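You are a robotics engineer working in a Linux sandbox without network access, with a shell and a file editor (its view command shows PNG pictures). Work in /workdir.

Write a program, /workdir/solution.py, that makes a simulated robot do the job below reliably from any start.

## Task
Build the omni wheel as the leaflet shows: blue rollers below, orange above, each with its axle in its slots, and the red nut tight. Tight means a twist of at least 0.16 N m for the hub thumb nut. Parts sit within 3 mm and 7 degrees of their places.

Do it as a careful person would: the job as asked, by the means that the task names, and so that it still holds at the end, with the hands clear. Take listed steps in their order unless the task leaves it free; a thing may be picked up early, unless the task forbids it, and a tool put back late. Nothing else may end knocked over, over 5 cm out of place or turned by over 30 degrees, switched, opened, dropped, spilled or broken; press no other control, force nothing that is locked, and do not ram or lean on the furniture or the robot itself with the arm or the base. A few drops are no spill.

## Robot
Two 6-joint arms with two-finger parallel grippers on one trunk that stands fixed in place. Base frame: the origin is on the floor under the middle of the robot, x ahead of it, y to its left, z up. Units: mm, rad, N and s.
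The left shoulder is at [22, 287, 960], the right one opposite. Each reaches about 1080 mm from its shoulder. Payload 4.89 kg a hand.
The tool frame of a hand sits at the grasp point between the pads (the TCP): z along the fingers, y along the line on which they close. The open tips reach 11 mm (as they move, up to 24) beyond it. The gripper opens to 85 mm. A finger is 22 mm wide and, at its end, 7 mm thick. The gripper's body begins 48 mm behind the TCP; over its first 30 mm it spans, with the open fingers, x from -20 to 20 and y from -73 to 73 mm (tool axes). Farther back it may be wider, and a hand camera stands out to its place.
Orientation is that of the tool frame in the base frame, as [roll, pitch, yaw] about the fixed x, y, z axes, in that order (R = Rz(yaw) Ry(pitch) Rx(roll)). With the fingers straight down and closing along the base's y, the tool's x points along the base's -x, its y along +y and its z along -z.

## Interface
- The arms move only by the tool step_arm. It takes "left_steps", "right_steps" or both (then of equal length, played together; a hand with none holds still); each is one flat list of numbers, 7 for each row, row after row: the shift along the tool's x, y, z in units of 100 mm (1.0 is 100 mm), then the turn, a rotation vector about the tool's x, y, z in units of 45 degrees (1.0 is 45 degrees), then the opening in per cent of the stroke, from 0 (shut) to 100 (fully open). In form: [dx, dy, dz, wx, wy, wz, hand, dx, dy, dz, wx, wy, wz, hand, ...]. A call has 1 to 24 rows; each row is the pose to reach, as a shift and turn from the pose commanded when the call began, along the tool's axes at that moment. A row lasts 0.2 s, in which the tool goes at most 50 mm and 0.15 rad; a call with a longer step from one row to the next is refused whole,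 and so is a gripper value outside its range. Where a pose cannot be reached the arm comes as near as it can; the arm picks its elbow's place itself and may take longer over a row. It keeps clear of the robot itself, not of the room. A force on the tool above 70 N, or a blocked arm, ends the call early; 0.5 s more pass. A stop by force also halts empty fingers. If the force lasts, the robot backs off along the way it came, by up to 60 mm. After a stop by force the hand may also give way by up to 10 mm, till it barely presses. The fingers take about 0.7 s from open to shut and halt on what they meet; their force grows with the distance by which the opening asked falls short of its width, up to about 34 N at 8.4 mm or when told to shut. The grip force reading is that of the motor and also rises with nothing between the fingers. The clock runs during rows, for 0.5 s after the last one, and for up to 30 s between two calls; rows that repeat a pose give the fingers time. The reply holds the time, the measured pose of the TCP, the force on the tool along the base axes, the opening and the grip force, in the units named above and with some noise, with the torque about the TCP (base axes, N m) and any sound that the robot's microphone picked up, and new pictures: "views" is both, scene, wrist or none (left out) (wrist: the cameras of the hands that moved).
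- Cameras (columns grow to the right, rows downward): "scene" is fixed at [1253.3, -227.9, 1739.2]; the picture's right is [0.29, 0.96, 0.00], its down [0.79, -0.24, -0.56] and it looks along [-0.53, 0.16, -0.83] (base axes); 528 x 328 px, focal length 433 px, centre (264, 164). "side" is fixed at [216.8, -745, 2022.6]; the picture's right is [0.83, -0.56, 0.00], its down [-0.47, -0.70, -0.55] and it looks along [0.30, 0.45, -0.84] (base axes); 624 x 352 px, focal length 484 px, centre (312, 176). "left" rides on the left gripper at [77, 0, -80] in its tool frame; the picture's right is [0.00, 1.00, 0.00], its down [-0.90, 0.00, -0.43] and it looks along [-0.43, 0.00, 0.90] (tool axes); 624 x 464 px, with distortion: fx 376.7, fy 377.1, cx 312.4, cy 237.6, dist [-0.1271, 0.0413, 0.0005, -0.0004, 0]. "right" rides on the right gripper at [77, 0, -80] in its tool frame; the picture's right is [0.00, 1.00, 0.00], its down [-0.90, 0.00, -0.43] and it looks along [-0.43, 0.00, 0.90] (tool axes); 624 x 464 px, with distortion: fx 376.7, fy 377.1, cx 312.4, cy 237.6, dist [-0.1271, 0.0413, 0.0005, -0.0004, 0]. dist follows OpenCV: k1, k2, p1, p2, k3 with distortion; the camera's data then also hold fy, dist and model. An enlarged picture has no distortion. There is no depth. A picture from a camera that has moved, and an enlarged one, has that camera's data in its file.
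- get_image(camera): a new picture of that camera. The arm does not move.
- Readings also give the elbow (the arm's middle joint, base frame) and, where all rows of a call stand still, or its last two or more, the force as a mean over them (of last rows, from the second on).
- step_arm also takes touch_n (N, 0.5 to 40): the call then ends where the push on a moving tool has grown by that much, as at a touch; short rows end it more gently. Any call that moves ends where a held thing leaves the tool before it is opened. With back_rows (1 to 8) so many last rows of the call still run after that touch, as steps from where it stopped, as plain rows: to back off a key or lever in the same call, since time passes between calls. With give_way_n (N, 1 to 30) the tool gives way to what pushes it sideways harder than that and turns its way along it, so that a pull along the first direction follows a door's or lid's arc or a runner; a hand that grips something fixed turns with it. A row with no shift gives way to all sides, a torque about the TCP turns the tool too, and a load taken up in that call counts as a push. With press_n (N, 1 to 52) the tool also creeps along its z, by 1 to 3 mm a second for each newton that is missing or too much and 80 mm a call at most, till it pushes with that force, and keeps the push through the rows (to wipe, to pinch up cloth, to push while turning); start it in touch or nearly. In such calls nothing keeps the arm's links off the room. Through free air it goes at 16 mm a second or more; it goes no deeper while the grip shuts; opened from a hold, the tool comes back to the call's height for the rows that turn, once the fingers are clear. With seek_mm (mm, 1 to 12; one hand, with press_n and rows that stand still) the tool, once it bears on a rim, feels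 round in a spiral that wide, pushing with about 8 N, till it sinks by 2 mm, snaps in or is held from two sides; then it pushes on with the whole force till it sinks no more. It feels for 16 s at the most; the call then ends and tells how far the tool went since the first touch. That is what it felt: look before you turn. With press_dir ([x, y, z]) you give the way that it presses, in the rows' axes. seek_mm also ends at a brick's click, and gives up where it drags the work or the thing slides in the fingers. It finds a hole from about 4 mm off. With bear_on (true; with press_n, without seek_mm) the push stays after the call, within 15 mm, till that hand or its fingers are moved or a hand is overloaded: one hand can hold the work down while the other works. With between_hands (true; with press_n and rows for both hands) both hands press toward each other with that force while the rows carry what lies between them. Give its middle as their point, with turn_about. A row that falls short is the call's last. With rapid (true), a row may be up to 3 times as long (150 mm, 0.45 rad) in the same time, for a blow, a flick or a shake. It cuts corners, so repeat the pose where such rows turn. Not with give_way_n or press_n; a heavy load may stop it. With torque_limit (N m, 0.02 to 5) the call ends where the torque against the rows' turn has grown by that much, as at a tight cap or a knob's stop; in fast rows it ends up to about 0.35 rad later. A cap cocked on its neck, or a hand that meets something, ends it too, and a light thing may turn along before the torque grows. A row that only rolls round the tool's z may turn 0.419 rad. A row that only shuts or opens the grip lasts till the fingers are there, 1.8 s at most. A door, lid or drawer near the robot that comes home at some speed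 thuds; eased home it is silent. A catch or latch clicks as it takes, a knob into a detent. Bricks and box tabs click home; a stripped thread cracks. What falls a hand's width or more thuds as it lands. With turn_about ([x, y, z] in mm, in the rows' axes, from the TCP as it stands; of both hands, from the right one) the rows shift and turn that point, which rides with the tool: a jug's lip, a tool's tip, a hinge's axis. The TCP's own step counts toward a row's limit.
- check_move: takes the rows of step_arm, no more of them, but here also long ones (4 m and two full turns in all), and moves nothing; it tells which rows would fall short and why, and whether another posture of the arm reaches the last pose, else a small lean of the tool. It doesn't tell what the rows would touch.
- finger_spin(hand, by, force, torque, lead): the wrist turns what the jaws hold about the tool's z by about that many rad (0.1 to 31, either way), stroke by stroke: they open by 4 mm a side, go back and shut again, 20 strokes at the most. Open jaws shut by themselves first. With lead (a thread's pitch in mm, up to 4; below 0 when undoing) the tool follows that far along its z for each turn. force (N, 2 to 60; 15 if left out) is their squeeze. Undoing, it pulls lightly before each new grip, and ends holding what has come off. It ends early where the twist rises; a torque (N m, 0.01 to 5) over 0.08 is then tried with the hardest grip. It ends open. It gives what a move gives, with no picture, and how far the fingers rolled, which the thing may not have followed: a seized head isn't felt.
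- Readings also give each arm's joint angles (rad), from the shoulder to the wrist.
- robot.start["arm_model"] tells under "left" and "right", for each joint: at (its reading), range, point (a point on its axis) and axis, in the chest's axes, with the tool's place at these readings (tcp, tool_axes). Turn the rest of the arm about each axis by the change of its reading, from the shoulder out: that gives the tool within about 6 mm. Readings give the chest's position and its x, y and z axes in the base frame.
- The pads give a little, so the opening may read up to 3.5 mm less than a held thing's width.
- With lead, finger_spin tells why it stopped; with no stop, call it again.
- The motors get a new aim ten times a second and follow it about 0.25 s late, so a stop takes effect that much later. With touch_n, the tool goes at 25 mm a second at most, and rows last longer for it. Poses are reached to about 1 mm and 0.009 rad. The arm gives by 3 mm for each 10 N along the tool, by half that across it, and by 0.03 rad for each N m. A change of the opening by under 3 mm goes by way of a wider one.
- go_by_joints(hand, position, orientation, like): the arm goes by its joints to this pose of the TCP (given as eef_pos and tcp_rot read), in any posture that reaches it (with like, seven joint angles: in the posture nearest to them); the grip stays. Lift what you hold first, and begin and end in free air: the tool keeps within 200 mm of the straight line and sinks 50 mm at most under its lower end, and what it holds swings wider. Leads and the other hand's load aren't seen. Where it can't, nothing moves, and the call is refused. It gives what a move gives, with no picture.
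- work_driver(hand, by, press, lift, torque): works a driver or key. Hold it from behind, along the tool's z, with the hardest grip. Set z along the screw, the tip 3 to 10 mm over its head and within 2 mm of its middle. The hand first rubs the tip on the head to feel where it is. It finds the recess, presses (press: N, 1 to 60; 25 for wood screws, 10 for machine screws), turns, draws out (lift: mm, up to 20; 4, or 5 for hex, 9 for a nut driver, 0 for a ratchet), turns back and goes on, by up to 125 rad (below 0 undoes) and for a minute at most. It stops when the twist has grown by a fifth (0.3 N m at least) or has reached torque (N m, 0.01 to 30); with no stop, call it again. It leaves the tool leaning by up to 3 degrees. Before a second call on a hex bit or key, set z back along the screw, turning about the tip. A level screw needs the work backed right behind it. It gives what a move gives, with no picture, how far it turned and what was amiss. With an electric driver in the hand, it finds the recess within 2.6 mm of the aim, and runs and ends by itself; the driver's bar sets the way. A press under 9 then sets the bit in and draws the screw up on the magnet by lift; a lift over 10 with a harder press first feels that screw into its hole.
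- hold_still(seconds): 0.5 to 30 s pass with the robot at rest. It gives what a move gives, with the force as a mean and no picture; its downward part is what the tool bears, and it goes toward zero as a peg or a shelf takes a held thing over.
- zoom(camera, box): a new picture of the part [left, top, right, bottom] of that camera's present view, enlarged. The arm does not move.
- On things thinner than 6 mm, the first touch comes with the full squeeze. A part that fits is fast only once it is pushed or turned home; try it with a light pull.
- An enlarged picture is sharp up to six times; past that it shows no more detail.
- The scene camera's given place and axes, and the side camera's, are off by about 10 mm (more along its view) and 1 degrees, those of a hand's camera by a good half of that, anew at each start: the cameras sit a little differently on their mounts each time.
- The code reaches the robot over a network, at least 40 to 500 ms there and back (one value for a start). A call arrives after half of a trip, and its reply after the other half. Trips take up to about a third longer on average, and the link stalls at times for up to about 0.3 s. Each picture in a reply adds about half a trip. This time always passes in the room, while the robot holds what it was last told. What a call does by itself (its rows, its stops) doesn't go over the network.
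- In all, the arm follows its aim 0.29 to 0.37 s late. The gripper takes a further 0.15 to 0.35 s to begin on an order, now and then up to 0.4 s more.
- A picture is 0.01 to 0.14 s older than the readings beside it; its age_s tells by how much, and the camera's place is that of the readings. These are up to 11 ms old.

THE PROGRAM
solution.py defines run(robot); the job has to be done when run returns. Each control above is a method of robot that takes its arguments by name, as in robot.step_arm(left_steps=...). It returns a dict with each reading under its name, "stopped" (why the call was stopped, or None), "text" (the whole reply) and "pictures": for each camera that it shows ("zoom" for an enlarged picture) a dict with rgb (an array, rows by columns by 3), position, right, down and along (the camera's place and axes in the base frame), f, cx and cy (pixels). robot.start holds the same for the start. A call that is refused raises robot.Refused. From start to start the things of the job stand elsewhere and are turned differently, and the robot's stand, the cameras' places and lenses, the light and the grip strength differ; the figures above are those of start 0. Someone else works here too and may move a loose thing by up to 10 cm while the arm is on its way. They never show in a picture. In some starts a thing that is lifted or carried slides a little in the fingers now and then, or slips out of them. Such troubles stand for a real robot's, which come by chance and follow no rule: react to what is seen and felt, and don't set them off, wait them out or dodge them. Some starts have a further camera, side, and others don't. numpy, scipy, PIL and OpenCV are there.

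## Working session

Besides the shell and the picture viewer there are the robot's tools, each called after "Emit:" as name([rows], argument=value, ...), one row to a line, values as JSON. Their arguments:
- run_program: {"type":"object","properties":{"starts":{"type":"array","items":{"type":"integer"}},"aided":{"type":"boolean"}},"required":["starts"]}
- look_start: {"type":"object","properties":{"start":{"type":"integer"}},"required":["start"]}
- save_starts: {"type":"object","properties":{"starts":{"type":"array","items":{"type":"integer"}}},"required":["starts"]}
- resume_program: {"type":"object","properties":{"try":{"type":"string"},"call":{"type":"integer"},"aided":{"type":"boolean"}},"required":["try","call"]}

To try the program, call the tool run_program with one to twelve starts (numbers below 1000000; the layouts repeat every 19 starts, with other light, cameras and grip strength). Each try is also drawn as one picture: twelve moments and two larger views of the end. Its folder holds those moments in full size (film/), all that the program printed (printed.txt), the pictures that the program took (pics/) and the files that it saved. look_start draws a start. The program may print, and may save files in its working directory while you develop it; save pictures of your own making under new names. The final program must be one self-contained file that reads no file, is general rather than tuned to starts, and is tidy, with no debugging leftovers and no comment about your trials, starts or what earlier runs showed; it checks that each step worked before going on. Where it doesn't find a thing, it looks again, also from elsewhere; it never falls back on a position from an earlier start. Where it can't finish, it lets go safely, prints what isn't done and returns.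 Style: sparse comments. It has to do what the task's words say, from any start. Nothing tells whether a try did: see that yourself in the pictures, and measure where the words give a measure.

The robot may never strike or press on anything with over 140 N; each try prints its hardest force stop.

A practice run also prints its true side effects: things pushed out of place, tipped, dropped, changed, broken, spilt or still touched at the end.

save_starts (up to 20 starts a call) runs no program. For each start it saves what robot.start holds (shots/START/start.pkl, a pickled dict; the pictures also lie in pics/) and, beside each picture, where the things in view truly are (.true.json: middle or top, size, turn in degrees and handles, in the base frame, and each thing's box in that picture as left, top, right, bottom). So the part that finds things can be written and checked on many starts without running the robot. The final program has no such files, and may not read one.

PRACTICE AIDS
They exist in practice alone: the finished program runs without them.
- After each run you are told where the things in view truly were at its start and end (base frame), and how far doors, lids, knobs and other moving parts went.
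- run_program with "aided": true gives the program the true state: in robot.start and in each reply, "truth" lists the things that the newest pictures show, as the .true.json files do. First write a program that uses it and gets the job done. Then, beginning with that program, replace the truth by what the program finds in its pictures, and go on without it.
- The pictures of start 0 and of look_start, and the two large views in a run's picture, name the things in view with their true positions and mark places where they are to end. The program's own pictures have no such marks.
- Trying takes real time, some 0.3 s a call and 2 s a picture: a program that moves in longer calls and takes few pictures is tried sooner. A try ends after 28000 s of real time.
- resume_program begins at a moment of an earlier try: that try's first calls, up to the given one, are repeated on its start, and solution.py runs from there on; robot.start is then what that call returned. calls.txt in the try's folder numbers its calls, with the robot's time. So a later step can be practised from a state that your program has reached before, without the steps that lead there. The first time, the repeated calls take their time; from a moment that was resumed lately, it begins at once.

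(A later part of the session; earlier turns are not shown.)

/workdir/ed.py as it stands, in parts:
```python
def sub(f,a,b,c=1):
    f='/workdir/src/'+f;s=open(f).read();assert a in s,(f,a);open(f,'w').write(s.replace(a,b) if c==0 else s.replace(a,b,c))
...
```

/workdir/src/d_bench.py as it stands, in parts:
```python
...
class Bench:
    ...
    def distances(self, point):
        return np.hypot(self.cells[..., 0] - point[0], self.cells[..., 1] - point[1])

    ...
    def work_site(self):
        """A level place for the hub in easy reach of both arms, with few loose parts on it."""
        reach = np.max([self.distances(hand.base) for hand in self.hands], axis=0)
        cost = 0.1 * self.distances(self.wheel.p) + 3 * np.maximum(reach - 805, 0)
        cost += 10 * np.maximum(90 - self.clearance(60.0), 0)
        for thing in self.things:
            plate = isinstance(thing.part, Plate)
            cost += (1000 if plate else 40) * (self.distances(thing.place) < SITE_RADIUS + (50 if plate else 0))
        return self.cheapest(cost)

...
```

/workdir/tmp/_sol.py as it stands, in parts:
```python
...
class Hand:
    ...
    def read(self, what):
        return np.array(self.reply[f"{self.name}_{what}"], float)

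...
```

View /workdir/tmp/m1.png

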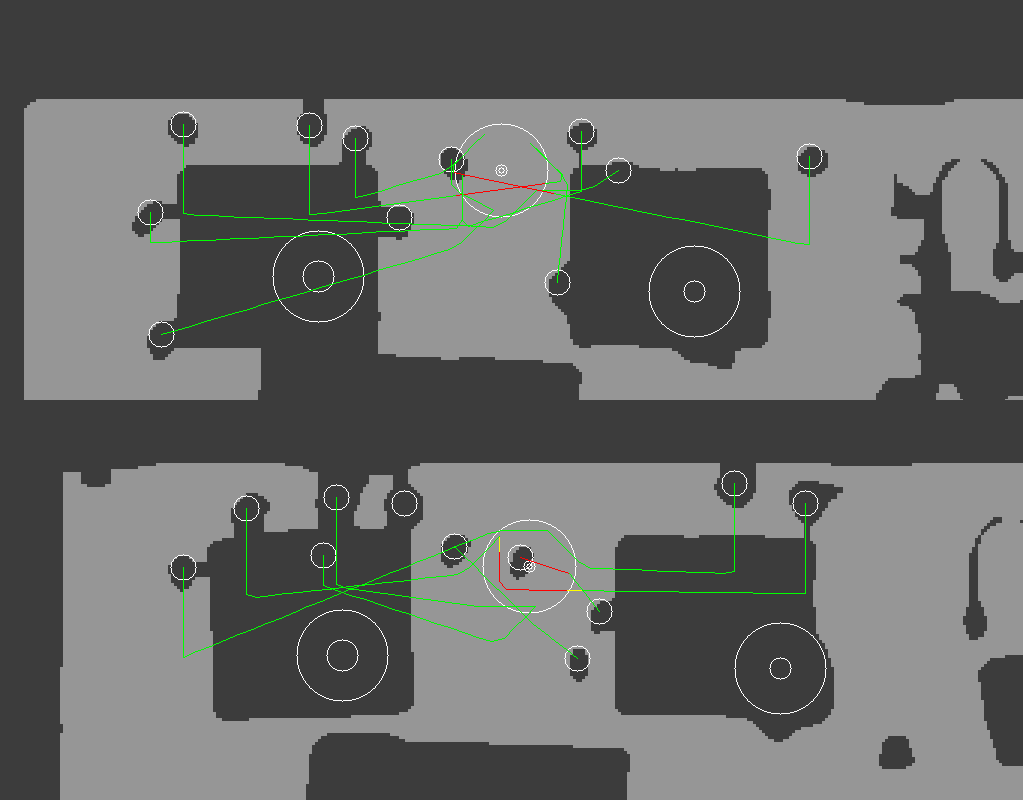

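```bash
cd /workdir && cat > tmp/e1.py <<'EOF'
from ed import *
sub('d_bench.py', "cost = 0.1 * self.distances(self.wheel.p) + 3 * np.maximum(reach - 805, 0)\n", "cost = 0.1 * self.distances(self.wheel.p) + 3 * np.maximum(reach - 818, 0)\n        cost += 1.5 * np.maximum(self.near_edge + 140 - self.cells[..., 0], 0)\n")
EOF
python3 -c "import sys; sys.path.insert(0,'/workdir'); exec(open('tmp/e1.py').read())" && ./mk.sh src/x_debug.py && python3 lint.py | head -30
```

```text
1603 solution.py
undefined set()
attrs? {'write', 'x', 'step_arm', 'from_euler', 'from_matrix', 'as_matrix', 'as_rotvec', 'start', 'from_rotvec', 'zoom', 'Refused', 'extract_stack'}
unused {'run'} {'__matmul__', '__getattr__'}
global? top self
long [197, 1464, 1544, 1545, 1573, 1584, 1595]
```

Emit:
run_program(starts=[1,3,6,12,14,19,21,23,27,29])

```text
start 1: the program ran to its end; ended at 665 s after 333 calls; force stops 0; side effects: none; picture: runs/014_start1/film.png
truly, at the start (base frame, mm): hub plate middle [715.0, -76.0, 776.0], turned 150.0 degrees; black spoke plate middle [839.0, 275.0, 764.0], turned -95.0 degrees; cover plate middle [790.0, -321.0, 758.0], turned -99.0 degrees; blue roller middle [808.0, 64.0, 759.0], turned 125.0 degrees; blue roller middle [643.0, 358.0, 751.0], turned 82.0 degrees; blue roller middle [647.0, -363.0, 759.0], turned 137.0 degrees; blue roller middle [647.0, -422.0, 759.0], turned 179.0 degrees; blue roller middle [846.0, -112.0, 751.0], turned 140.0 degrees; orange roller middle [726.0, 248.0, 759.0], turned -161.0 degrees; orange roller middle [737.0, 53.0, 759.0], turned -75.0 degrees; orange roller middle [844.0, -218.0, 751.0], turned -103.0 degrees; orange roller middle [855.0, -460.0, 759.0], turned -104.0 degrees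; orange roller middle [734.0, -473.0, 759.0], turned 159.0 degrees; hub thumb nut middle [641.0, -526.0, 748.0], turned 148.0 degrees; omni spoke board middle [756.0, 176.0, 746.0], turned -92.0 degrees; omni cover board middle [748.0, -360.0, 746.0], turned -90.0 degrees
truly, at the end (base frame, mm): hub plate middle [717.0, -74.0, 776.0], turned 155.0 degrees; black spoke plate middle [716.0, -74.0, 771.0], turned -133.0 degrees; cover plate middle [716.0, -75.0, 788.0], turned -61.0 degrees; blue roller middle [722.0, -21.0, 752.0], turned 83.0 degrees; blue roller middle [668.0, -51.0, 752.0], turned -25.0 degrees; blue roller middle [679.0, -112.0, 752.0], turned 47.0 degrees; blue roller middle [740.0, -120.0, 752.0], turned 119.0 degrees; blue roller middle [767.0, -64.0, 752.0], turned -169.0 degrees; orange roller middle [752.0, -36.0, 775.0], turned -133.0 degrees; orange roller middle [691.0, -27.0, 775.0], turned -61.0 degrees; orange roller middle [763.0, -96.0, 775.0], turned -25.0 degrees; orange roller middle [664.0, -83.0, 775.0], turned 11.0 degrees; orange roller middle [709.0, -126.0, 775.0], turned 83.0 degrees; hub thumb nut middle [715.0, -74.0, 806.0], turned -166.0 degrees; green lead middle [664.0, 561.0, 743.0]; green plug middle [752.0, 516.0, 746.0], turned -90.0 degrees
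[661s] The wheel is built and its nut is tight.

start 3: the program ran to its end; ended at 765 s after 353 calls; force stops 0; side effects: none; picture: runs/014_start3/film.png
truly, at the start (base frame, mm): hub plate middle [896.0, 53.0, 776.0], turned 69.0 degrees; black spoke plate middle [945.0, 368.0, 764.0], turned 109.0 degrees; cover plate middle [931.0, -189.0, 758.0], turned 8.0 degrees; blue roller middle [726.0, 513.0, 751.0], turned 15.0 degrees; blue roller middle [871.0, 181.0, 759.0], turned 47.0 degrees; blue roller middle [989.0, -313.0, 750.0], turned 147.0 degrees; blue roller middle [822.0, -459.0, 751.0], turned 33.0 degrees; blue roller middle [728.0, 162.0, 750.0], turned -155.0 degrees; orange roller middle [750.0, 91.0, 751.0], turned 95.0 degrees; orange roller middle [997.0, 190.0, 750.0], turned -173.0 degrees; orange roller middle [836.0, -321.0, 759.0], turned 12.0 degrees; orange roller middle [882.0, -438.0, 751.0], turned -82.0 degrees; orange roller middle [825.0, -233.0, 759.0], turned 13.0 degrees; hub thumb nut middle [688.0, -314.0, 748.0], turned -40.0 degrees; omni spoke board middle [853.0, 295.0, 746.0], turned -88.0 degrees; omni cover board middle [848.0, -210.0, 746.0], turned -90.0 degrees
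truly, at the end (base frame, mm): hub plate middle [752.0, 12.0, 776.0], turned 74.0 degrees; black spoke plate middle [752.0, 13.0, 771.0], turned 74.0 degrees; cover plate middle [753.0, 14.0, 788.0], turned 4.0 degrees; blue roller middle [708.0, 43.0, 752.0], turned 146.0 degrees; blue roller middle [805.0, 15.0, 752.0], turned 2.0 degrees; blue roller middle [770.0, -36.0, 752.0], turned 110.0 degrees; blue roller middle [710.0, -19.0, 752.0], turned 38.0 degrees; blue roller middle [767.0, 64.0, 752.0], turned -106.0 degrees; orange roller middle [733.0, 62.0, 775.0], turned 110.0 degrees; orange roller middle [793.0, 46.0, 775.0], turned -141.0 degrees; orange roller middle [738.0, -38.0, 775.0], turned 74.0 degrees; orange roller middle [699.0, 11.0, 775.0], turned 2.0 degrees; orange roller middle [796.0, -15.0, 775.0], turned -34.0 degrees; hub thumb nut middle [752.0, 13.0, 806.0], turned 3.0 degrees
[761s] The wheel is built and its nut is tight.

start 6: the program ran to its end; ended at 709 s after 385 calls; force stops 0; side effects: none; picture: runs/014_start6/film.png
truly, at the start (base frame, mm): hub plate middle [855.0, -17.0, 776.0], turned 81.0 degrees; black spoke plate middle [871.0, 361.0, 764.0], turned -82.0 degrees; cover plate middle [849.0, -226.0, 758.0], turned -97.0 degrees; blue roller middle [623.0, 301.0, 751.0], turned 83.0 degrees; blue roller middle [720.0, 14.0, 751.0], turned -113.0 degrees; blue roller middle [706.0, -73.0, 751.0], turned -135.0 degrees; blue roller middle [717.0, -250.0, 759.0], turned -54.0 degrees; blue roller middle [650.0, 395.0, 751.0], turned 100.0 degrees; orange roller middle [855.0, 90.0, 751.0], turned 100.0 degrees; orange roller middle [792.0, 119.0, 751.0], turned 68.0 degrees; orange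 roller middle [641.0, -231.0, 751.0], turned -145.0 degrees; orange roller middle [655.0, -351.0, 751.0], turned 34.0 degrees; orange roller middle [734.0, -436.0, 751.0], turned 104.0 degrees; hub thumb nut middle [649.0, -139.0, 748.0], turned -143.0 degrees; omni spoke board middle [808.0, 272.0, 746.0], turned -91.0 degrees; omni cover board middle [808.0, -266.0, 746.0], turned -88.0 degrees
truly, at the end (base frame, mm): hub plate middle [753.0, 11.0, 776.0], turned 84.0 degrees; black spoke plate middle [753.0, 13.0, 771.0], turned -132.0 degrees; cover plate middle [753.0, 12.0, 788.0], turned -60.0 degrees; blue roller middle [759.0, 65.0, 752.0], turned 84.0 degrees; blue roller middle [705.0, 35.0, 752.0], turned -24.0 degrees; blue roller middle [718.0, -27.0, 752.0], turned -131.0 degrees; blue roller middle [780.0, -33.0, 752.0], turned -60.0 degrees; blue roller middle [805.0, 24.0, 752.0], turned 12.0 degrees; orange roller middle [801.0, -8.0, 775.0], turned -24.0 degrees; orange roller middle [788.0, 52.0, 775.0], turned 48.0 degrees; orange roller middle [747.0, -39.0, 775.0], turned 84.0 degrees; orange roller middle [702.0, 1.0, 775.0], turned -168.0 degrees; orange roller middle [727.0, 58.0, 775.0], turned 120.0 degrees; hub thumb nut middle [753.0, 13.0, 806.0], turned -166.0 degrees; green lead middle [714.0, 661.0, 743.0]; green plug middle [802.0, 616.0, 746.0], turned -90.0 degrees
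[359s] Trying again: trouble with the orange roller: stopped in row 13 (right hand): the held thi
[386s] Trying again: trouble with the orange roller: stopped in row 9 (right hand): the held thin
[705s] The wheel is built and its nut is tight.

start 12: the program ran to its end; ended at 737 s after 350 calls; force stops 0; side effects: none; picture: runs/014_start12/film.png
truly, at the start (base frame, mm): hub plate middle [839.0, -37.0, 776.0], turned -83.0 degrees; black spoke plate middle [902.0, 245.0, 764.0], turned 7.0 degrees; cover plate middle [878.0, -257.0, 758.0], turned -175.0 degrees; blue roller middle [718.0, 400.0, 751.0], turned -168.0 degrees; blue roller middle [888.0, 64.0, 751.0], turned -88.0 degrees; blue roller middle [794.0, -479.0, 751.0], turned -140.0 degrees; blue roller middle [958.0, -465.0, 750.0], turned -85.0 degrees; blue roller middle [736.0, 148.0, 759.0], turned 8.0 degrees; orange roller middle [723.0, -76.0, 751.0], turned -35.0 degrees; orange roller middle [686.0, 95.0, 751.0], turned -170.0 degrees; orange roller middle [677.0, -436.0, 751.0], turned 141.0 degrees; orange roller middle [678.0, -267.0, 751.0], turned -37.0 degrees; orange roller middle [694.0, -205.0, 750.0], turned -143.0 degrees; hub thumb nut middle [801.0, -147.0, 748.0], turned -48.0 degrees; omni cover board middle [848.0, -310.0, 746.0], turned -90.0 degrees; omni spoke board middle [848.0, 210.0, 746.0], turned -90.0 degrees
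truly, at the end (base frame, mm): hub plate middle [757.0, -9.0, 776.0], turned -79.0 degrees; black spoke plate middle [757.0, -10.0, 771.0], turned -8.0 degrees; cover plate middle [756.0, -11.0, 788.0], turned -151.0 degrees; blue roller middle [809.0, -18.0, 752.0], turned 173.0 degrees; blue roller middle [780.0, 37.0, 752.0], turned -115.0 degrees; blue roller middle [766.0, -63.0, 752.0], turned -79.0 degrees; blue roller middle [711.0, -37.0, 752.0], turned 29.0 degrees; blue roller middle [718.0, 26.0, 752.0], turned 137.0 degrees; orange roller middle [734.0, -57.0, 775.0], turned -115.0 degrees; orange roller middle [748.0, 42.0, 775.0], turned -80.0 degrees; orange roller middle [803.0, 15.0, 775.0], turned -152.0 degrees; orange roller middle [704.0, -4.0, 775.0], turned -8.0 degrees; orange roller middle [795.0, -46.0, 775.0], turned -44.0 degrees; hub thumb nut middle [757.0, -11.0, 806.0], turned -19.0 degrees; green lead middle [764.0, 611.0, 743.0]
[732s] The wheel is built and its nut is tight.

start 14: the program ran to its end; ended at 703 s after 385 calls; force stops 0; side effects: none; picture: runs/014_start14/film.png
truly, at the start (base frame, mm): hub plate middle [760.0, 87.0, 776.0], turned -98.0 degrees; black spoke plate middle [817.0, 234.0, 764.0], turned 92.0 degrees; cover plate middle [835.0, -352.0, 756.0], turned -16.0 degrees; blue roller middle [639.0, 284.0, 759.0], turned 119.0 degrees; blue roller middle [685.0, 367.0, 759.0], turned -11.0 degrees; blue roller middle [591.0, -9.0, 751.0], turned -14.0 degrees; blue roller middle [675.0, -159.0, 759.0], turned -91.0 degrees; blue roller middle [709.0, 473.0, 750.0], turned -65.0 degrees; orange roller middle [660.0, -46.0, 751.0], turned -109.0 degrees; orange roller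 middle [577.0, 283.0, 751.0], turned -49.0 degrees; orange roller middle [747.0, -93.0, 759.0], turned 119.0 degrees; orange roller middle [584.0, -131.0, 751.0], turned -122.0 degrees; orange roller middle [591.0, -215.0, 751.0], turned 114.0 degrees; hub thumb nut middle [876.0, 15.0, 748.0], turned -76.0 degrees; omni cover board middle [748.0, -210.0, 746.0], turned -90.0 degrees; omni spoke board middle [742.0, 326.0, 746.0], turned -89.0 degrees
truly, at the end (base frame, mm): hub plate middle [721.0, 61.0, 776.0], turned -85.0 degrees; black spoke plate middle [722.0, 59.0, 771.0], turned 60.0 degrees; cover plate middle [722.0, 58.0, 788.0], turned -84.0 degrees; blue roller middle [687.0, 99.0, 752.0], turned 131.0 degrees; blue roller middle [749.0, 105.0, 752.0], turned -121.0 degrees; blue roller middle [673.0, 39.0, 752.0], turned 23.0 degrees; blue roller middle [726.0, 7.0, 752.0], turned -85.0 degrees; blue roller middle [773.0, 48.0, 752.0], turned 167.0 degrees; orange roller middle [696.0, 14.0, 775.0], turned -120.0 degrees; orange roller middle [671.0, 71.0, 775.0], turned 167.0 degrees; orange roller middle [757.0, 21.0, 775.0], turned 132.0 degrees; orange roller middle [771.0, 80.0, 775.0], turned 24.0 degrees; orange roller middle [717.0, 112.0, 775.0], turned 95.0 degrees; hub thumb nut middle [722.0, 60.0, 806.0], turned -124.0 degrees; omni spoke board middle [742.0, 326.0, 746.0], turned -89.0 degrees; green lead middle [664.0, 711.0, 743.0]
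[98s] Trying again: trouble with the blue roller: it left the fingers.
[116s] Trying again: the blue roller is not where it was.
[225s] Trying again: the blue roller has moved.
[699s] The wheel is built and its nut is tight.

start 19: the program ran to its end; ended at 681 s after 331 calls; force stops 0; side effects: none; picture: runs/014_start19/film.png
truly, at the start (base frame, mm): hub plate middle [799.0, -33.0, 776.0], turned -133.0 degrees; black spoke plate middle [876.0, 294.0, 764.0], turned 119.0 degrees; cover plate middle [836.0, -262.0, 758.0], turned -109.0 degrees; blue roller middle [650.0, 139.0, 751.0], turned 6.0 degrees; blue roller middle [908.0, 127.0, 759.0], turned -117.0 degrees; blue roller middle [757.0, -545.0, 751.0], turned 139.0 degrees; blue roller middle [656.0, -417.0, 750.0], turned -53.0 degrees; blue roller middle [822.0, 148.0, 759.0], turned -106.0 degrees; orange roller middle [658.0, -141.0, 751.0], turned -17.0 degrees; orange roller middle [661.0, 84.0, 751.0], turned 110.0 degrees; orange roller middle [631.0, -285.0, 751.0], turned 160.0 degrees; orange roller middle [696.0, -314.0, 759.0], turned -110.0 degrees; orange roller middle [813.0, -427.0, 759.0], turned 87.0 degrees; hub thumb nut middle [636.0, -353.0, 748.0], turned -90.0 degrees; omni cover board middle [790.0, -332.0, 746.0], turned -89.0 degrees; omni spoke board middle [817.0, 259.0, 746.0], turned -96.0 degrees
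truly, at the end (base frame, mm): hub plate middle [758.0, -14.0, 776.0], turned -121.0 degrees; black spoke plate middle [757.0, -15.0, 771.0], turned 95.0 degrees; cover plate middle [757.0, -17.0, 788.0], turned -121.0 degrees; blue roller middle [706.0, -3.0, 752.0], turned -13.0 degrees; blue roller middle [806.0, 6.0, 752.0], turned -157.0 degrees; blue roller middle [792.0, -55.0, 752.0], turned 131.0 degrees; blue roller middle [730.0, -60.0, 752.0], turned -121.0 degrees; blue roller middle [752.0, 37.0, 752.0], turned -85.0 degrees; orange roller middle [762.0, -68.0, 775.0], turned -85.0 degrees; orange roller middle [723.0, 24.0, 775.0], turned 131.0 degrees; orange roller middle [709.0, -36.0, 775.0], turned -157.0 degrees; orange roller middle [808.0, -28.0, 775.0], turned -13.0 degrees; orange roller middle [785.0, 29.0, 775.0], turned 59.0 degrees; hub thumb nut middle [757.0, -15.0, 806.0], turned -25.0 degrees; green lead middle [714.0, 611.0, 743.0]; omni cover board middle [790.0, -332.0, 746.0], turned -89.0 degrees
[676s] The wheel is built and its nut is tight.

start 21: the program ran to its end; ended at 1011 s after 477 calls; force stops 0; side effects: none; picture: runs/014_start21/film.png
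truly, at the start (base frame, mm): hub plate middle [845.0, 63.0, 776.0], turned 67.0 degrees; black spoke plate middle [973.0, 370.0, 763.0], turned 6.0 degrees; cover plate middle [890.0, -171.0, 758.0], turned -99.0 degrees; blue roller middle [877.0, 332.0, 759.0], turned -177.0 degrees; blue roller middle [698.0, 419.0, 751.0], turned -3.0 degrees; blue roller middle [836.0, -367.0, 750.0], turned -122.0 degrees; blue roller middle [690.0, -364.0, 751.0], turned 22.0 degrees; blue roller middle [693.0, 178.0, 751.0], turned -37.0 degrees; orange roller middle [879.0, 481.0, 751.0], turned 113.0 degrees; orange roller middle [714.0, 287.0, 751.0], turned 64.0 degrees; orange roller middle [706.0, 31.0, 751.0], turned 177.0 degrees; orange roller middle [813.0, -60.0, 751.0], turned -30.0 degrees; orange roller middle [1011.0, -338.0, 751.0], turned -117.0 degrees; hub thumb nut middle [680.0, -182.0, 748.0], turned 85.0 degrees; omni cover board middle [848.0, -210.0, 746.0], turned -90.0 degrees
truly, at the end (base frame, mm): hub plate middle [756.0, 17.0, 776.0], turned 70.0 degrees; black spoke plate middle [756.0, 18.0, 771.0], turned -2.0 degrees; cover plate middle [756.0, 17.0, 788.0], turned -74.0 degrees; blue roller middle [773.0, 68.0, 752.0], turned -110.0 degrees; blue roller middle [809.0, 16.0, 752.0], turned 178.0 degrees; blue roller middle [713.0, -12.0, 752.0], turned 35.0 degrees; blue roller middle [770.0, -33.0, 752.0], turned 106.0 degrees; blue roller middle [714.0, 50.0, 752.0], turned -38.0 degrees; orange roller middle [704.0, 20.0, 775.0], turned -2.0 degrees; orange roller middle [741.0, 69.0, 775.0], turned 106.0 degrees; orange roller middle [738.0, -31.0, 775.0], turned -110.0 degrees; orange roller middle [798.0, -13.0, 775.0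], turned -37.0 degrees; orange roller middle [799.0, 48.0, 775.0], turned 34.0 degrees; hub thumb nut middle [756.0, 18.0, 806.0], turned 46.0 degrees
[212s] Trying again: trouble with the blue roller: stopped in row 18 (left hand): the held thing 
[551s] Trying again: trouble with the orange roller: stopped in row 11 (left hand): the held thin
[665s] Trying again: the wheel has moved.
[1007s] The wheel is built and its nut is tight.

start 23: the program ran to its end; ended at 701 s after 332 calls; force stops 0; side effects: none; picture: runs/014_start23/film.png
truly, at the start (base frame, mm): hub plate middle [649.0, -37.0, 776.0], turned -99.0 degrees; black spoke plate middle [821.0, 136.0, 764.0], turned -2.0 degrees; cover plate middle [813.0, -280.0, 758.0], turned -93.0 degrees; blue roller middle [815.0, 386.0, 751.0], turned -17.0 degrees; blue roller middle [819.0, 290.0, 759.0], turned -33.0 degrees; blue roller middle [762.0, -477.0, 751.0], turned -119.0 degrees; blue roller middle [702.0, -534.0, 751.0], turned 77.0 degrees; blue roller middle [580.0, 181.0, 751.0], turned 143.0 degrees; orange roller middle [570.0, -156.0, 751.0], turned -137.0 degrees; orange roller middle [705.0, 194.0, 759.0], turned 152.0 degrees; orange roller middle [576.0, 102.0, 751.0], turned -90.0 degrees; orange roller middle [563.0, -218.0, 751.0], turned -166.0 degrees; orange roller middle [865.0, -136.0, 751.0], turned -43.0 degrees; hub thumb nut middle [571.0, -392.0, 748.0], turned 151.0 degrees; omni cover board middle [748.0, -310.0, 746.0], turned -90.0 degrees; omni spoke board middle [751.0, 188.0, 746.0], turned -85.0 degrees
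truly, at the end (base frame, mm): hub plate middle [655.0, -39.0, 776.0], turned -92.0 degrees; black spoke plate middle [654.0, -40.0, 771.0], turned -20.0 degrees; cover plate middle [656.0, -41.0, 788.0], turned -20.0 degrees; blue roller middle [704.0, -59.0, 752.0], turned 160.0 degrees; blue roller middle [688.0, 1.0, 752.0], turned -128.0 degrees; blue roller middle [653.0, -93.0, 752.0], turned -92.0 degrees; blue roller middle [603.0, -54.0, 752.0], turned -164.0 degrees; blue roller middle [626.0, 4.0, 752.0], turned 124.0 degrees; orange roller middle [621.0, -81.0, 775.0], turned -128.0 degrees; orange roller middle [705.0, -26.0, 775.0], turned 16.0 degrees; orange roller middle [657.0, 12.0, 775.0], turned -92.0 degrees; orange roller middle [684.0, -84.0, 775.0], turned 124.0 degrees; orange roller middle [605.0, -22.0, 775.0], turned -20.0 degrees; hub thumb nut middle [654.0, -40.0, 806.0], turned 166.0 degrees; green lead middle [664.0, 611.0, 743.0]; omni cover board middle [748.0, -310.0, 746.0], turned -90.0 degrees
[697s] The wheel is built and its nut is tight.

start 27: the program ran to its end; ended at 843 s after 397 calls; force stops 0; side effects: none; picture: runs/014_start27/film.png
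truly, at the start (base frame, mm): hub plate middle [686.0, -69.0, 776.0], turned -76.0 degrees; black spoke plate middle [684.0, 295.0, 764.0], turned -72.0 degrees; cover plate middle [835.0, -365.0, 756.0], turned -133.0 degrees; blue roller middle [630.0, 100.0, 759.0], turned 125.0 degrees; blue roller middle [818.0, 103.0, 751.0], turned 159.0 degrees; blue roller middle [831.0, -207.0, 751.0], turned 180.0 degrees; blue roller middle [538.0, -190.0, 751.0], turned 96.0 degrees; blue roller middle [751.0, 94.0, 759.0], turned -16.0 degrees; orange roller middle [813.0, -28.0, 751.0], turned 75.0 degrees; orange roller middle [586.0, 167.0, 759.0], turned 92.0 degrees; orange roller middle [577.0, -539.0, 751.0], turned -41.0 degrees; orange roller middle [676.0, -363.0, 759.0], turned 36.0 degrees; orange roller middle [542.0, -135.0, 751.0], turned 156.0 degrees; hub thumb nut middle [829.0, -84.0, 748.0], turned 84.0 degrees; omni spoke board middle [671.0, 205.0, 746.0], turned -81.0 degrees; omni cover board middle [698.0, -310.0, 746.0], turned -90.0 degrees
truly, at the end (base frame, mm): hub plate middle [723.0, -2.0, 776.0], turned -79.0 degrees; black spoke plate middle [723.0, -4.0, 771.0], turned -79.0 degrees; cover plate middle [725.0, -4.0, 788.0], turned -7.0 degrees; blue roller middle [685.0, 33.0, 752.0], turned 137.0 degrees; blue roller middle [776.0, -11.0, 752.0], turned 173.0 degrees; blue roller middle [734.0, -56.0, 752.0], turned 101.0 degrees; blue roller middle [677.0, -29.0, 752.0], turned 29.0 degrees; blue roller middle [746.0, 44.0, 752.0], turned 65.0 degrees; orange roller middle [770.0, 22.0, 775.0], turned 29.0 degrees; orange roller middle [713.0, 48.0, 775.0], turned 101.0 degrees; orange roller middle [762.0, -40.0, 775.0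], turned -43.0 degrees; orange roller middle [701.0, -52.0, 775.0], turned 65.0 degrees; orange roller middle [671.0, 4.0, 775.0], turned 173.0 degrees; hub thumb nut middle [723.0, -4.0, 806.0], turned 41.0 degrees; green lead middle [614.0, 611.0, 743.0]; omni cover board middle [698.0, -310.0, 746.0], turned -90.0 degrees
[522s] Trying again: the wheel has moved.
[838s] The wheel is built and its nut is tight.

start 29: the program ran to its end; ended at 698 s after 401 calls; force stops 0; side effects: none; picture: runs/014_start29/film.png
truly, at the start (base frame, mm): hub plate middle [859.0, -2.0, 776.0], turned -83.0 degrees; black spoke plate middle [908.0, 166.0, 764.0], turned -164.0 degrees; cover plate middle [867.0, -216.0, 758.0], turned -1.0 degrees; blue roller middle [898.0, 370.0, 759.0], turned -72.0 degrees; blue roller middle [704.0, 33.0, 751.0], turned 179.0 degrees; blue roller middle [789.0, -360.0, 759.0], turned 132.0 degrees; blue roller middle [966.0, -99.0, 751.0], turned 115.0 degrees; blue roller middle [717.0, 304.0, 751.0], turned -179.0 degrees; orange roller middle [709.0, 163.0, 751.0], turned 103.0 degrees; orange roller middle [700.0, 391.0, 751.0], turned -166.0 degrees; orange roller middle [689.0, -233.0, 751.0], turned -169.0 degrees; orange roller middle [729.0, -45.0, 751.0], turned 43.0 degrees; orange roller middle [976.0, -355.0, 751.0], turned 161.0 degrees; hub thumb nut middle [896.0, -400.0, 750.0], turned -51.0 degrees; omni spoke board middle [856.0, 270.0, 746.0], turned -89.0 degrees; omni cover board middle [848.0, -260.0, 746.0], turned -90.0 degrees
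truly, at the end (base frame, mm): hub plate middle [764.0, 3.0, 776.0], turned -73.0 degrees; black spoke plate middle [764.0, 1.0, 771.0], turned -144.0 degrees; cover plate middle [765.0, 1.0, 788.0], turned 0.0 degrees; blue roller middle [722.0, 33.0, 752.0], turned -37.0 degrees; blue roller middle [721.0, -28.0, 752.0], turned -145.0 degrees; blue roller middle [779.0, -49.0, 752.0], turned 106.0 degrees; blue roller middle [817.0, 0.0, 752.0], turned 179.0 degrees; blue roller middle [781.0, 51.0, 752.0], turned -109.0 degrees; orange roller middle [749.0, 52.0, 775.0], turned 108.0 degrees; orange roller middle [712.0, 1.0, 775.0], turned 180.0 degrees; orange roller middle [748.0, -49.0, 775.0], turned 72.0 degrees; orange roller middle [807.0, -30.0, 775.0], turned 144.0 degrees; orange roller middle [806.0, 33.0, 775.0], turned -144.0 degrees; hub thumb nut middle [764.0, 1.0, 806.0], turned -86.0 degrees; green lead middle [764.0, 661.0, 743.0]
[230s] Trying again: trouble with the blue roller: stopped in row 23 (left hand): the held thing 
[406s] Trying again: trouble with the orange roller: stopped in row 16 (right hand): the held thi
[694s] The wheel is built and its nut is tight.
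```

```bash
cd /workdir; ls runs | tail -15; grep -h "twists\|carry" runs/014_start*/trace.txt | cut -c1-260 | head -60
```

```text
012_start7
012_start9
013_start6
013_start7
013_start9
014_start1
014_start12
014_start14
014_start19
014_start21
014_start23
014_start27
014_start29
014_start3
014_start6
[71s c37 p14] carry [ 849. -110. 769.] [767. -68. 786.] [[ 849. -110. 808.] [ 800. -85. 808.]]
[109s c60 p19] carry [ 648. -360. 778.] [ 674. -111. 786.] [[ 648. -360. 808.] [ 692. -342. 808.] [ 702. -284. 808.] [ 712. -226. 808.] [ 722. -169. 808.] [ 688. -125. 808.]]
[141s c76 p23] carry [ 647. -418. 777.] [ 735. -124. 786.] [[ 647. -418. 807.] [ 694. -401. 807.] [ 716. -346. 807.] [ 738. -291. 807.] [ 759. -237. 807.] [ 781. -182. 807.] [ 748. -138. 807.]]
[179s c96 p27] carry [809. 64. 776.] [726. -22. 784.] [[809. 64. 806.] [768. 20. 806.] [726. -22. 806.]]
[209s c114 p31] carry [646. 357. 770.] [667. -48. 787.] [[646. 357. 808.] [705. 357. 808.] [725. 321. 808.] [724. 262. 808.] [722. 204. 808.] [721. 146. 808.] [719. 87. 808.] [717. 29. 808.] [695. -20. 808.]]
[245s c132 p35] carry [838. 276. 799.] [ 759. -142. 890.] [[ 838. 276. 829.] [ 828. 219. 829.] [ 817. 162. 829.] [ 806. 105. 829.] [ 795. 48. 829.] [ 784. -9. 857.] [ 774. -66. 871.] [ 763. -123. 871.]]
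[284s c152 p40] carry [738. 54. 776.] [695. -27. 809.] [[738. 54. 806.] [712. 5. 823.]]
[312s c168 p44] carry [724. 251. 775.] [752. -42. 808.] [[724. 251. 806.] [731. 193. 806.] [739. 134. 806.] [746. 76. 806.] [752. 17. 823.] [752. -42. 823.]]
[347s c187 p48] carry [ 841. -217. 772.] [ 755. -107. 813.] [[ 841. -217. 811.] [ 809. -176. 811.] [ 776. -135. 828.]]
[379s c204 p52] carry [ 734. -470. 776.] [ 698. -129. 808.] [[ 734. -470. 806.] [ 737. -413. 806.] [ 739. -356. 806.] [ 742. -299. 806.] [ 745. -242. 806.] [ 747. -185. 823.] [ 712. -143. 823.]]
[410s c221 p56] carry [ 854. -457. 776.] [659. -81. 808.] [[ 854. -457. 806.] [ 828. -406. 806.] [ 801. -354. 806.] [ 774. -303. 806.] [ 748. -252. 806.] [ 721. -201. 806.] [ 694. -149. 823.] [ 667. -98. 823.]]
[450s c243 p61] carry [ 789. -319. 782.] [775. -25. 913.] [[ 789. -319. 812.] [ 786. -260. 812.] [ 783. -201. 829.] [ 780. -142. 839.] [ 778. -84. 853.] [ 775. -25. 853.]]
[504s c264 p65] carry [ 641. -524. 769.] [762. -11. 923.] [[ 641. -524. 807.] [ 701. -524. 807.] [ 729. -486. 807.] [ 742. -428. 807.] [ 754. -369. 807.] [ 767. -311. 807.] [ 780. -253. 807.] [ 792. -195. 807.] [ 805. -136. 807.] [ 817. -78. 807.] [ 830. -20. 
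[650s c325 p68] twists 0.31 [13. 13. 15.] [0.29 0.31 0.4 ] [4.95 4.95 5.05]
[76s c37 p14] carry [724. -77. 769.] [ 686. -140. 781.] [[ 724. -77. 807.] [ 695. -124. 807.]]
[100s c51 p17] carry [840. -39. 825.] [754. -12. 837.] [[840. -39. 863.] [788. -23. 863.]]
[132s c68 p21] carry [886. 63. 773.] [780. 35. 791.] [[886. 63. 812.] [833. 49. 812.] [780. 35. 812.]]
[161s c84 p25] carry [737. 147. 778.] [716. 26. 787.] [[737. 147. 808.] [758. 96. 808.] [742. 52. 808.]]
[198s c101 p29] carry [719. 402. 769.] [807. -22. 786.] [[719. 402. 807.] [777. 402. 807.] [804. 365. 807.] [813. 307. 807.] [822. 249. 807.] [831. 191. 807.] [840. 133. 807.] [849. 75. 807.] [848. 20. 807.] [807. -22. 807.]]
[238s c119 p33] carry [ 793. -478. 769.] [759. -66. 786.] [[ 793. -478. 808.] [ 831. -459. 808.] [ 827. -400. 808.] [ 824. -341. 808.] [ 820. -281. 808.] [ 816. -222. 808.] [ 812. -163. 808.] [ 801. -108. 808.] [ 759. -66. 808.]]
[274s c137 p37] carry [ 959. -466. 768.] [705. -35. 787.] [[ 959. -466. 807.] [ 932. -415. 807.] [ 904. -364. 807.] [ 877. -312. 807.] [ 850. -261. 807.] [ 822. -210. 807.] [ 795. -159. 807.] [ 767. -108. 807.] [ 732. -62. 807.]]
[316s c156 p41] carry [903. 246. 798.] [826. -49. 891.] [[903. 246. 829.] [889. 190. 829.] [874. 135. 829.] [860. 80. 829.] [846. 25. 829.] [831. -30. 870.]]
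[355s c175 p46] carry [686. 98. 769.] [748. 42. 809.] [[686. 98. 807.] [730. 88. 824.] [748. 42. 824.]]
[392s c193 p50] carry [ 684. -143. 768.] [730. -58. 808.] [[ 684. -143. 806.] [ 730. -118. 823.] [ 730. -58. 823.]]
[426s c210 p54] carry [ 693. -205. 769.] [792. -50. 809.] [[ 693. -205. 807.] [ 744. -190. 807.] [ 777. -142. 807.] [ 792. -89. 824.]]
[460s c228 p58] carry [ 678. -268. 769.] [705. -2. 809.] [[ 678. -268. 807.] [ 737. -268. 807.] [ 797. -268. 807.] [ 793. -209. 807.] [ 788. -150. 807.] [ 782. -91. 824.] [ 777. -31. 848.] [ 744. -2. 848.]]
[497s c245 p62] carry [ 679. -434. 768.] [804. 11. 809.] [[ 679. -434. 807.] [ 738. -434. 807.] [ 797. -434. 807.] [ 807. -378. 807.] [ 815. -320. 807.] [ 823. -261. 807.] [ 831. -203. 807.] [ 839. -145. 807.] [ 847. -86. 807.] [ 845. -31. 824.] [ 804. 11. 824
[536s c263 p66] carry [ 879. -258. 782.] [824. 31. 914.] [[ 879. -258. 812.] [ 868. -200. 812.] [ 857. -142. 812.] [ 846. -85. 829.] [ 835. -27. 853.] [ 824. 31. 853.]]
[572s c282 p70] carry [ 803. -146. 770.] [812. 46. 923.] [[ 803. -146. 807.] [ 845. -128. 807.] [ 853. -70. 807.] [ 861. -12. 834.] [ 826. 32. 834.]]
[720s c342 p73] twists 0.32 [13. 13. 13.] [0.28 0.32 0.33] [4.72 4.62 4.52]
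[70s c38 p14] carry [762. 85. 824.] [723. 59. 836.] [[762. 85. 862.] [723. 59. 862.]]
[94s c54 p18] carry [591. -11. 768.] [669. 51. 785.] [[591. -11. 806.] [633. 15. 806.] [669. 51. 806.]]
[130s c79 p27] carry [640. 284. 775.] [696. 107. 784.] [[640. 284. 805.] [688. 267. 805.] [715. 216. 805.] [742. 164. 805.] [710. 121. 805.]]
[161s c96 p31] carry [684. 365. 777.] [759. 99. 785.] [[684. 365. 807.] [706. 309. 807.] [727. 253. 807.] [749. 197. 807.] [759. 139. 807.]]
[192s c114 p35] carry [708. 473. 773.] [770. 36. 790.] [[708. 473. 811.] [717. 416. 811.] [727. 359. 811.] [737. 302. 811.] [746. 246. 811.] [756. 189. 811.] [765. 132. 811.] [770. 75. 811.]]
[241s c141 p42] carry [ 725. -152. 776.] [716. 6. 785.] [[ 725. -152. 806.] [ 722. -93. 806.] [ 718. -33. 806.]]
[276s c160 p46] carry [817. 234. 797.] [760. -6. 891.] [[817. 234. 827.] [804. 178. 827.] [791. 123. 869.] [778. 68. 869.] [765. 13. 869.]]
[311s c180 p51] carry [661. -47. 767.] [688. 23. 807.] [[661. -47. 805.] [681. 5. 822.]]
[337s c197 p55] carry [577. 283. 768.] [676. 85. 808.] [[577. 283. 806.] [634. 283. 806.] [691. 283. 806.] [706. 233. 806.] [717. 177. 823.] [716. 125. 823.] [676. 85. 823.]]
[374s c216 p59] carry [747. -91. 776.] [750. 16. 808.] [[747. -91. 806.] [750. -38. 823.] [750. 16. 823.]]
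[399s c232 p63] carry [ 584. -130. 768.] [777. 73. 809.] [[ 584. -130. 806.] [ 641. -130. 806.] [ 698. -130. 806.] [ 728. -86. 806.] [ 756. -36. 824.] [ 777. 16. 824.] [ 777. 73. 824.]]
[433s c250 p67] carry [ 593. -214. 768.] [728. 113. 808.] [[ 593. -214. 806.] [ 653. -214. 806.] [ 712. -214. 806.] [ 726. -158. 806.] [ 740. -100. 806.] [ 753. -42. 823.] [ 767. 16. 823.] [ 770. 71. 847.] [ 728. 113. 833.]]
[469s c268 p71] carry [ 834. -355. 779.] [800. 77. 913.] [[ 834. -355. 810.] [ 829. -296. 810.] [ 824. -237. 810.] [ 820. -178. 810.] [ 815. -119. 810.] [ 811. -60. 828.] [ 806. -1. 828.] [ 802. 58. 838.]]
[515s c291 p75] carry [874. 16. 769.] [754. -7. 927.] [[874. 16. 807.] [825. -6. 807.] [772. -7. 833.]]
[657s c355 p78] twists 0.21 [13. 13. 15. 17. 17. 17. 17.] [0.22 0.21 0.17 0.14 0.12 0.05 0.07] [5.18 4.78 4.18 3.48 2.18 1.58 0.78]
[688s c377 p78] twists 0.31 [13. 13. 13. 13. 13. 13. 13. 13. 13. 15. 17. 19.] [0.15 0.14 0.15 0.01 0.02 0.03 0.26 0.3 0.29 0.28 0.31 0.31] [4.28 3.88 3.38 2.88 2.48 2.28 2.08 1.98 1.88 1.78 1.78 1.38]
[73s c37 p14] carry [799. -35. 825.] [754. -12. 837.] [[799. -35. 863.] [754. -12. 863.]]
[101s c53 p18] carry [ 657. -417. 771.] [717. -52. 789.] [[ 657. -417. 810.] [ 715. -417. 810.] [ 774. -417. 810.] [ 775. -362. 810.] [ 773. -304. 810.] [ 771. -245. 810.] [ 769. -187. 810.] [ 767. -129. 810.] [ 744. -79. 810.]]
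[139s c71 p22] carry [820. 148. 776.] [761. 41. 785.] [[820. 148. 806.] [795. 102. 806.] [769. 57. 806.]]
[169s c88 p26] carry [651. 136. 768.] [705. 8. 785.] [[651. 136. 806.] [702. 123. 806.] [738. 78. 806.] [732. 35. 806.]]
[198s c104 p30] carry [908. 128. 775.] [807. -5. 784.] [[908. 128. 805.] [874. 84. 805.] [840. 40. 805.] [807. -5. 805.]]
[233s c121 p34] carry [ 760. -544. 768.] [780. -62. 785.] [[ 760. -544. 807.] [ 801. -526. 807.] [ 805. -468. 807.] [ 809. -409. 807.] [ 813. -351. 807.] [ 817. -293. 807.] [ 821. -235. 807.] [ 825. -177. 807.] [ 829. -119. 807.] [ 793. -75. 807.]]
[273s c140 p38] carry [876. 293. 798.] [810. -72. 890.] [[876. 293. 828.] [865. 236. 828.] [855. 178. 828.] [844. 120. 828.] [834. 62. 828.] [824. 5. 870.] [813. -53. 870.]]
[312s c159 p43] carry [664. 85. 768.] [730. 32. 809.] [[664. 85. 806.] [705. 57. 824.]]
[347s c177 p47] carry [ 657. -143. 768.] [749. -68. 809.] [[ 657. -143. 807.] [ 706. -129. 807.] [ 738. -83. 824.]]
[380s c195 p51] carry [ 632. -283. 768.] [704. -25. 808.] [[ 632. -283. 805.] [ 691. -283. 805.] [ 751. -283. 805.] [ 752. -224. 805.] [ 753. -164. 805.] [ 753. -105. 823.] [ 732. -54. 833.]]
[413s c211 p55] carry [ 695. -314. 776.] [803. -38. 809.] [[ 695. -314. 806.] [ 743. -298. 806.] [ 770. -247. 806.] [ 796. -196. 806.] [ 823. -145. 806.] [ 850. -94. 806.] [ 817. -52. 824.]]
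[444s c227 p59] carry [ 816. -427. 777.] [792. 22. 809.] [[ 816. -427. 807.] [ 820. -368. 807.] [ 824. -309. 807.] [ 827. -251. 807.] [ 831. -192. 807.] [ 835. -134. 807.] [ 838. -75. 824.] [ 833. -20. 824.] [ 792. 22. 824.]]
[478s c244 p63] carry [ 836. -261. 782.] [834. -34. 913.] [[ 836. -261. 812.] [ 835. -204. 812.] [ 835. -147. 829.] [ 834. -91. 829.] [ 834. -34. 839.]]
[510s c260 p67] carry [ 637. -354. 769.] [802. 49. 923.] [[ 637. -354. 806.] [ 696. -354. 806.] [ 756. -354. 806.] [ 772. -297. 806.] [ 787. -240. 806.] [ 803. -182. 806.] [ 818. -125. 806.] [ 834. -67. 833.] [ 849. -9. 833.] [ 816. 35. 833.]]
```

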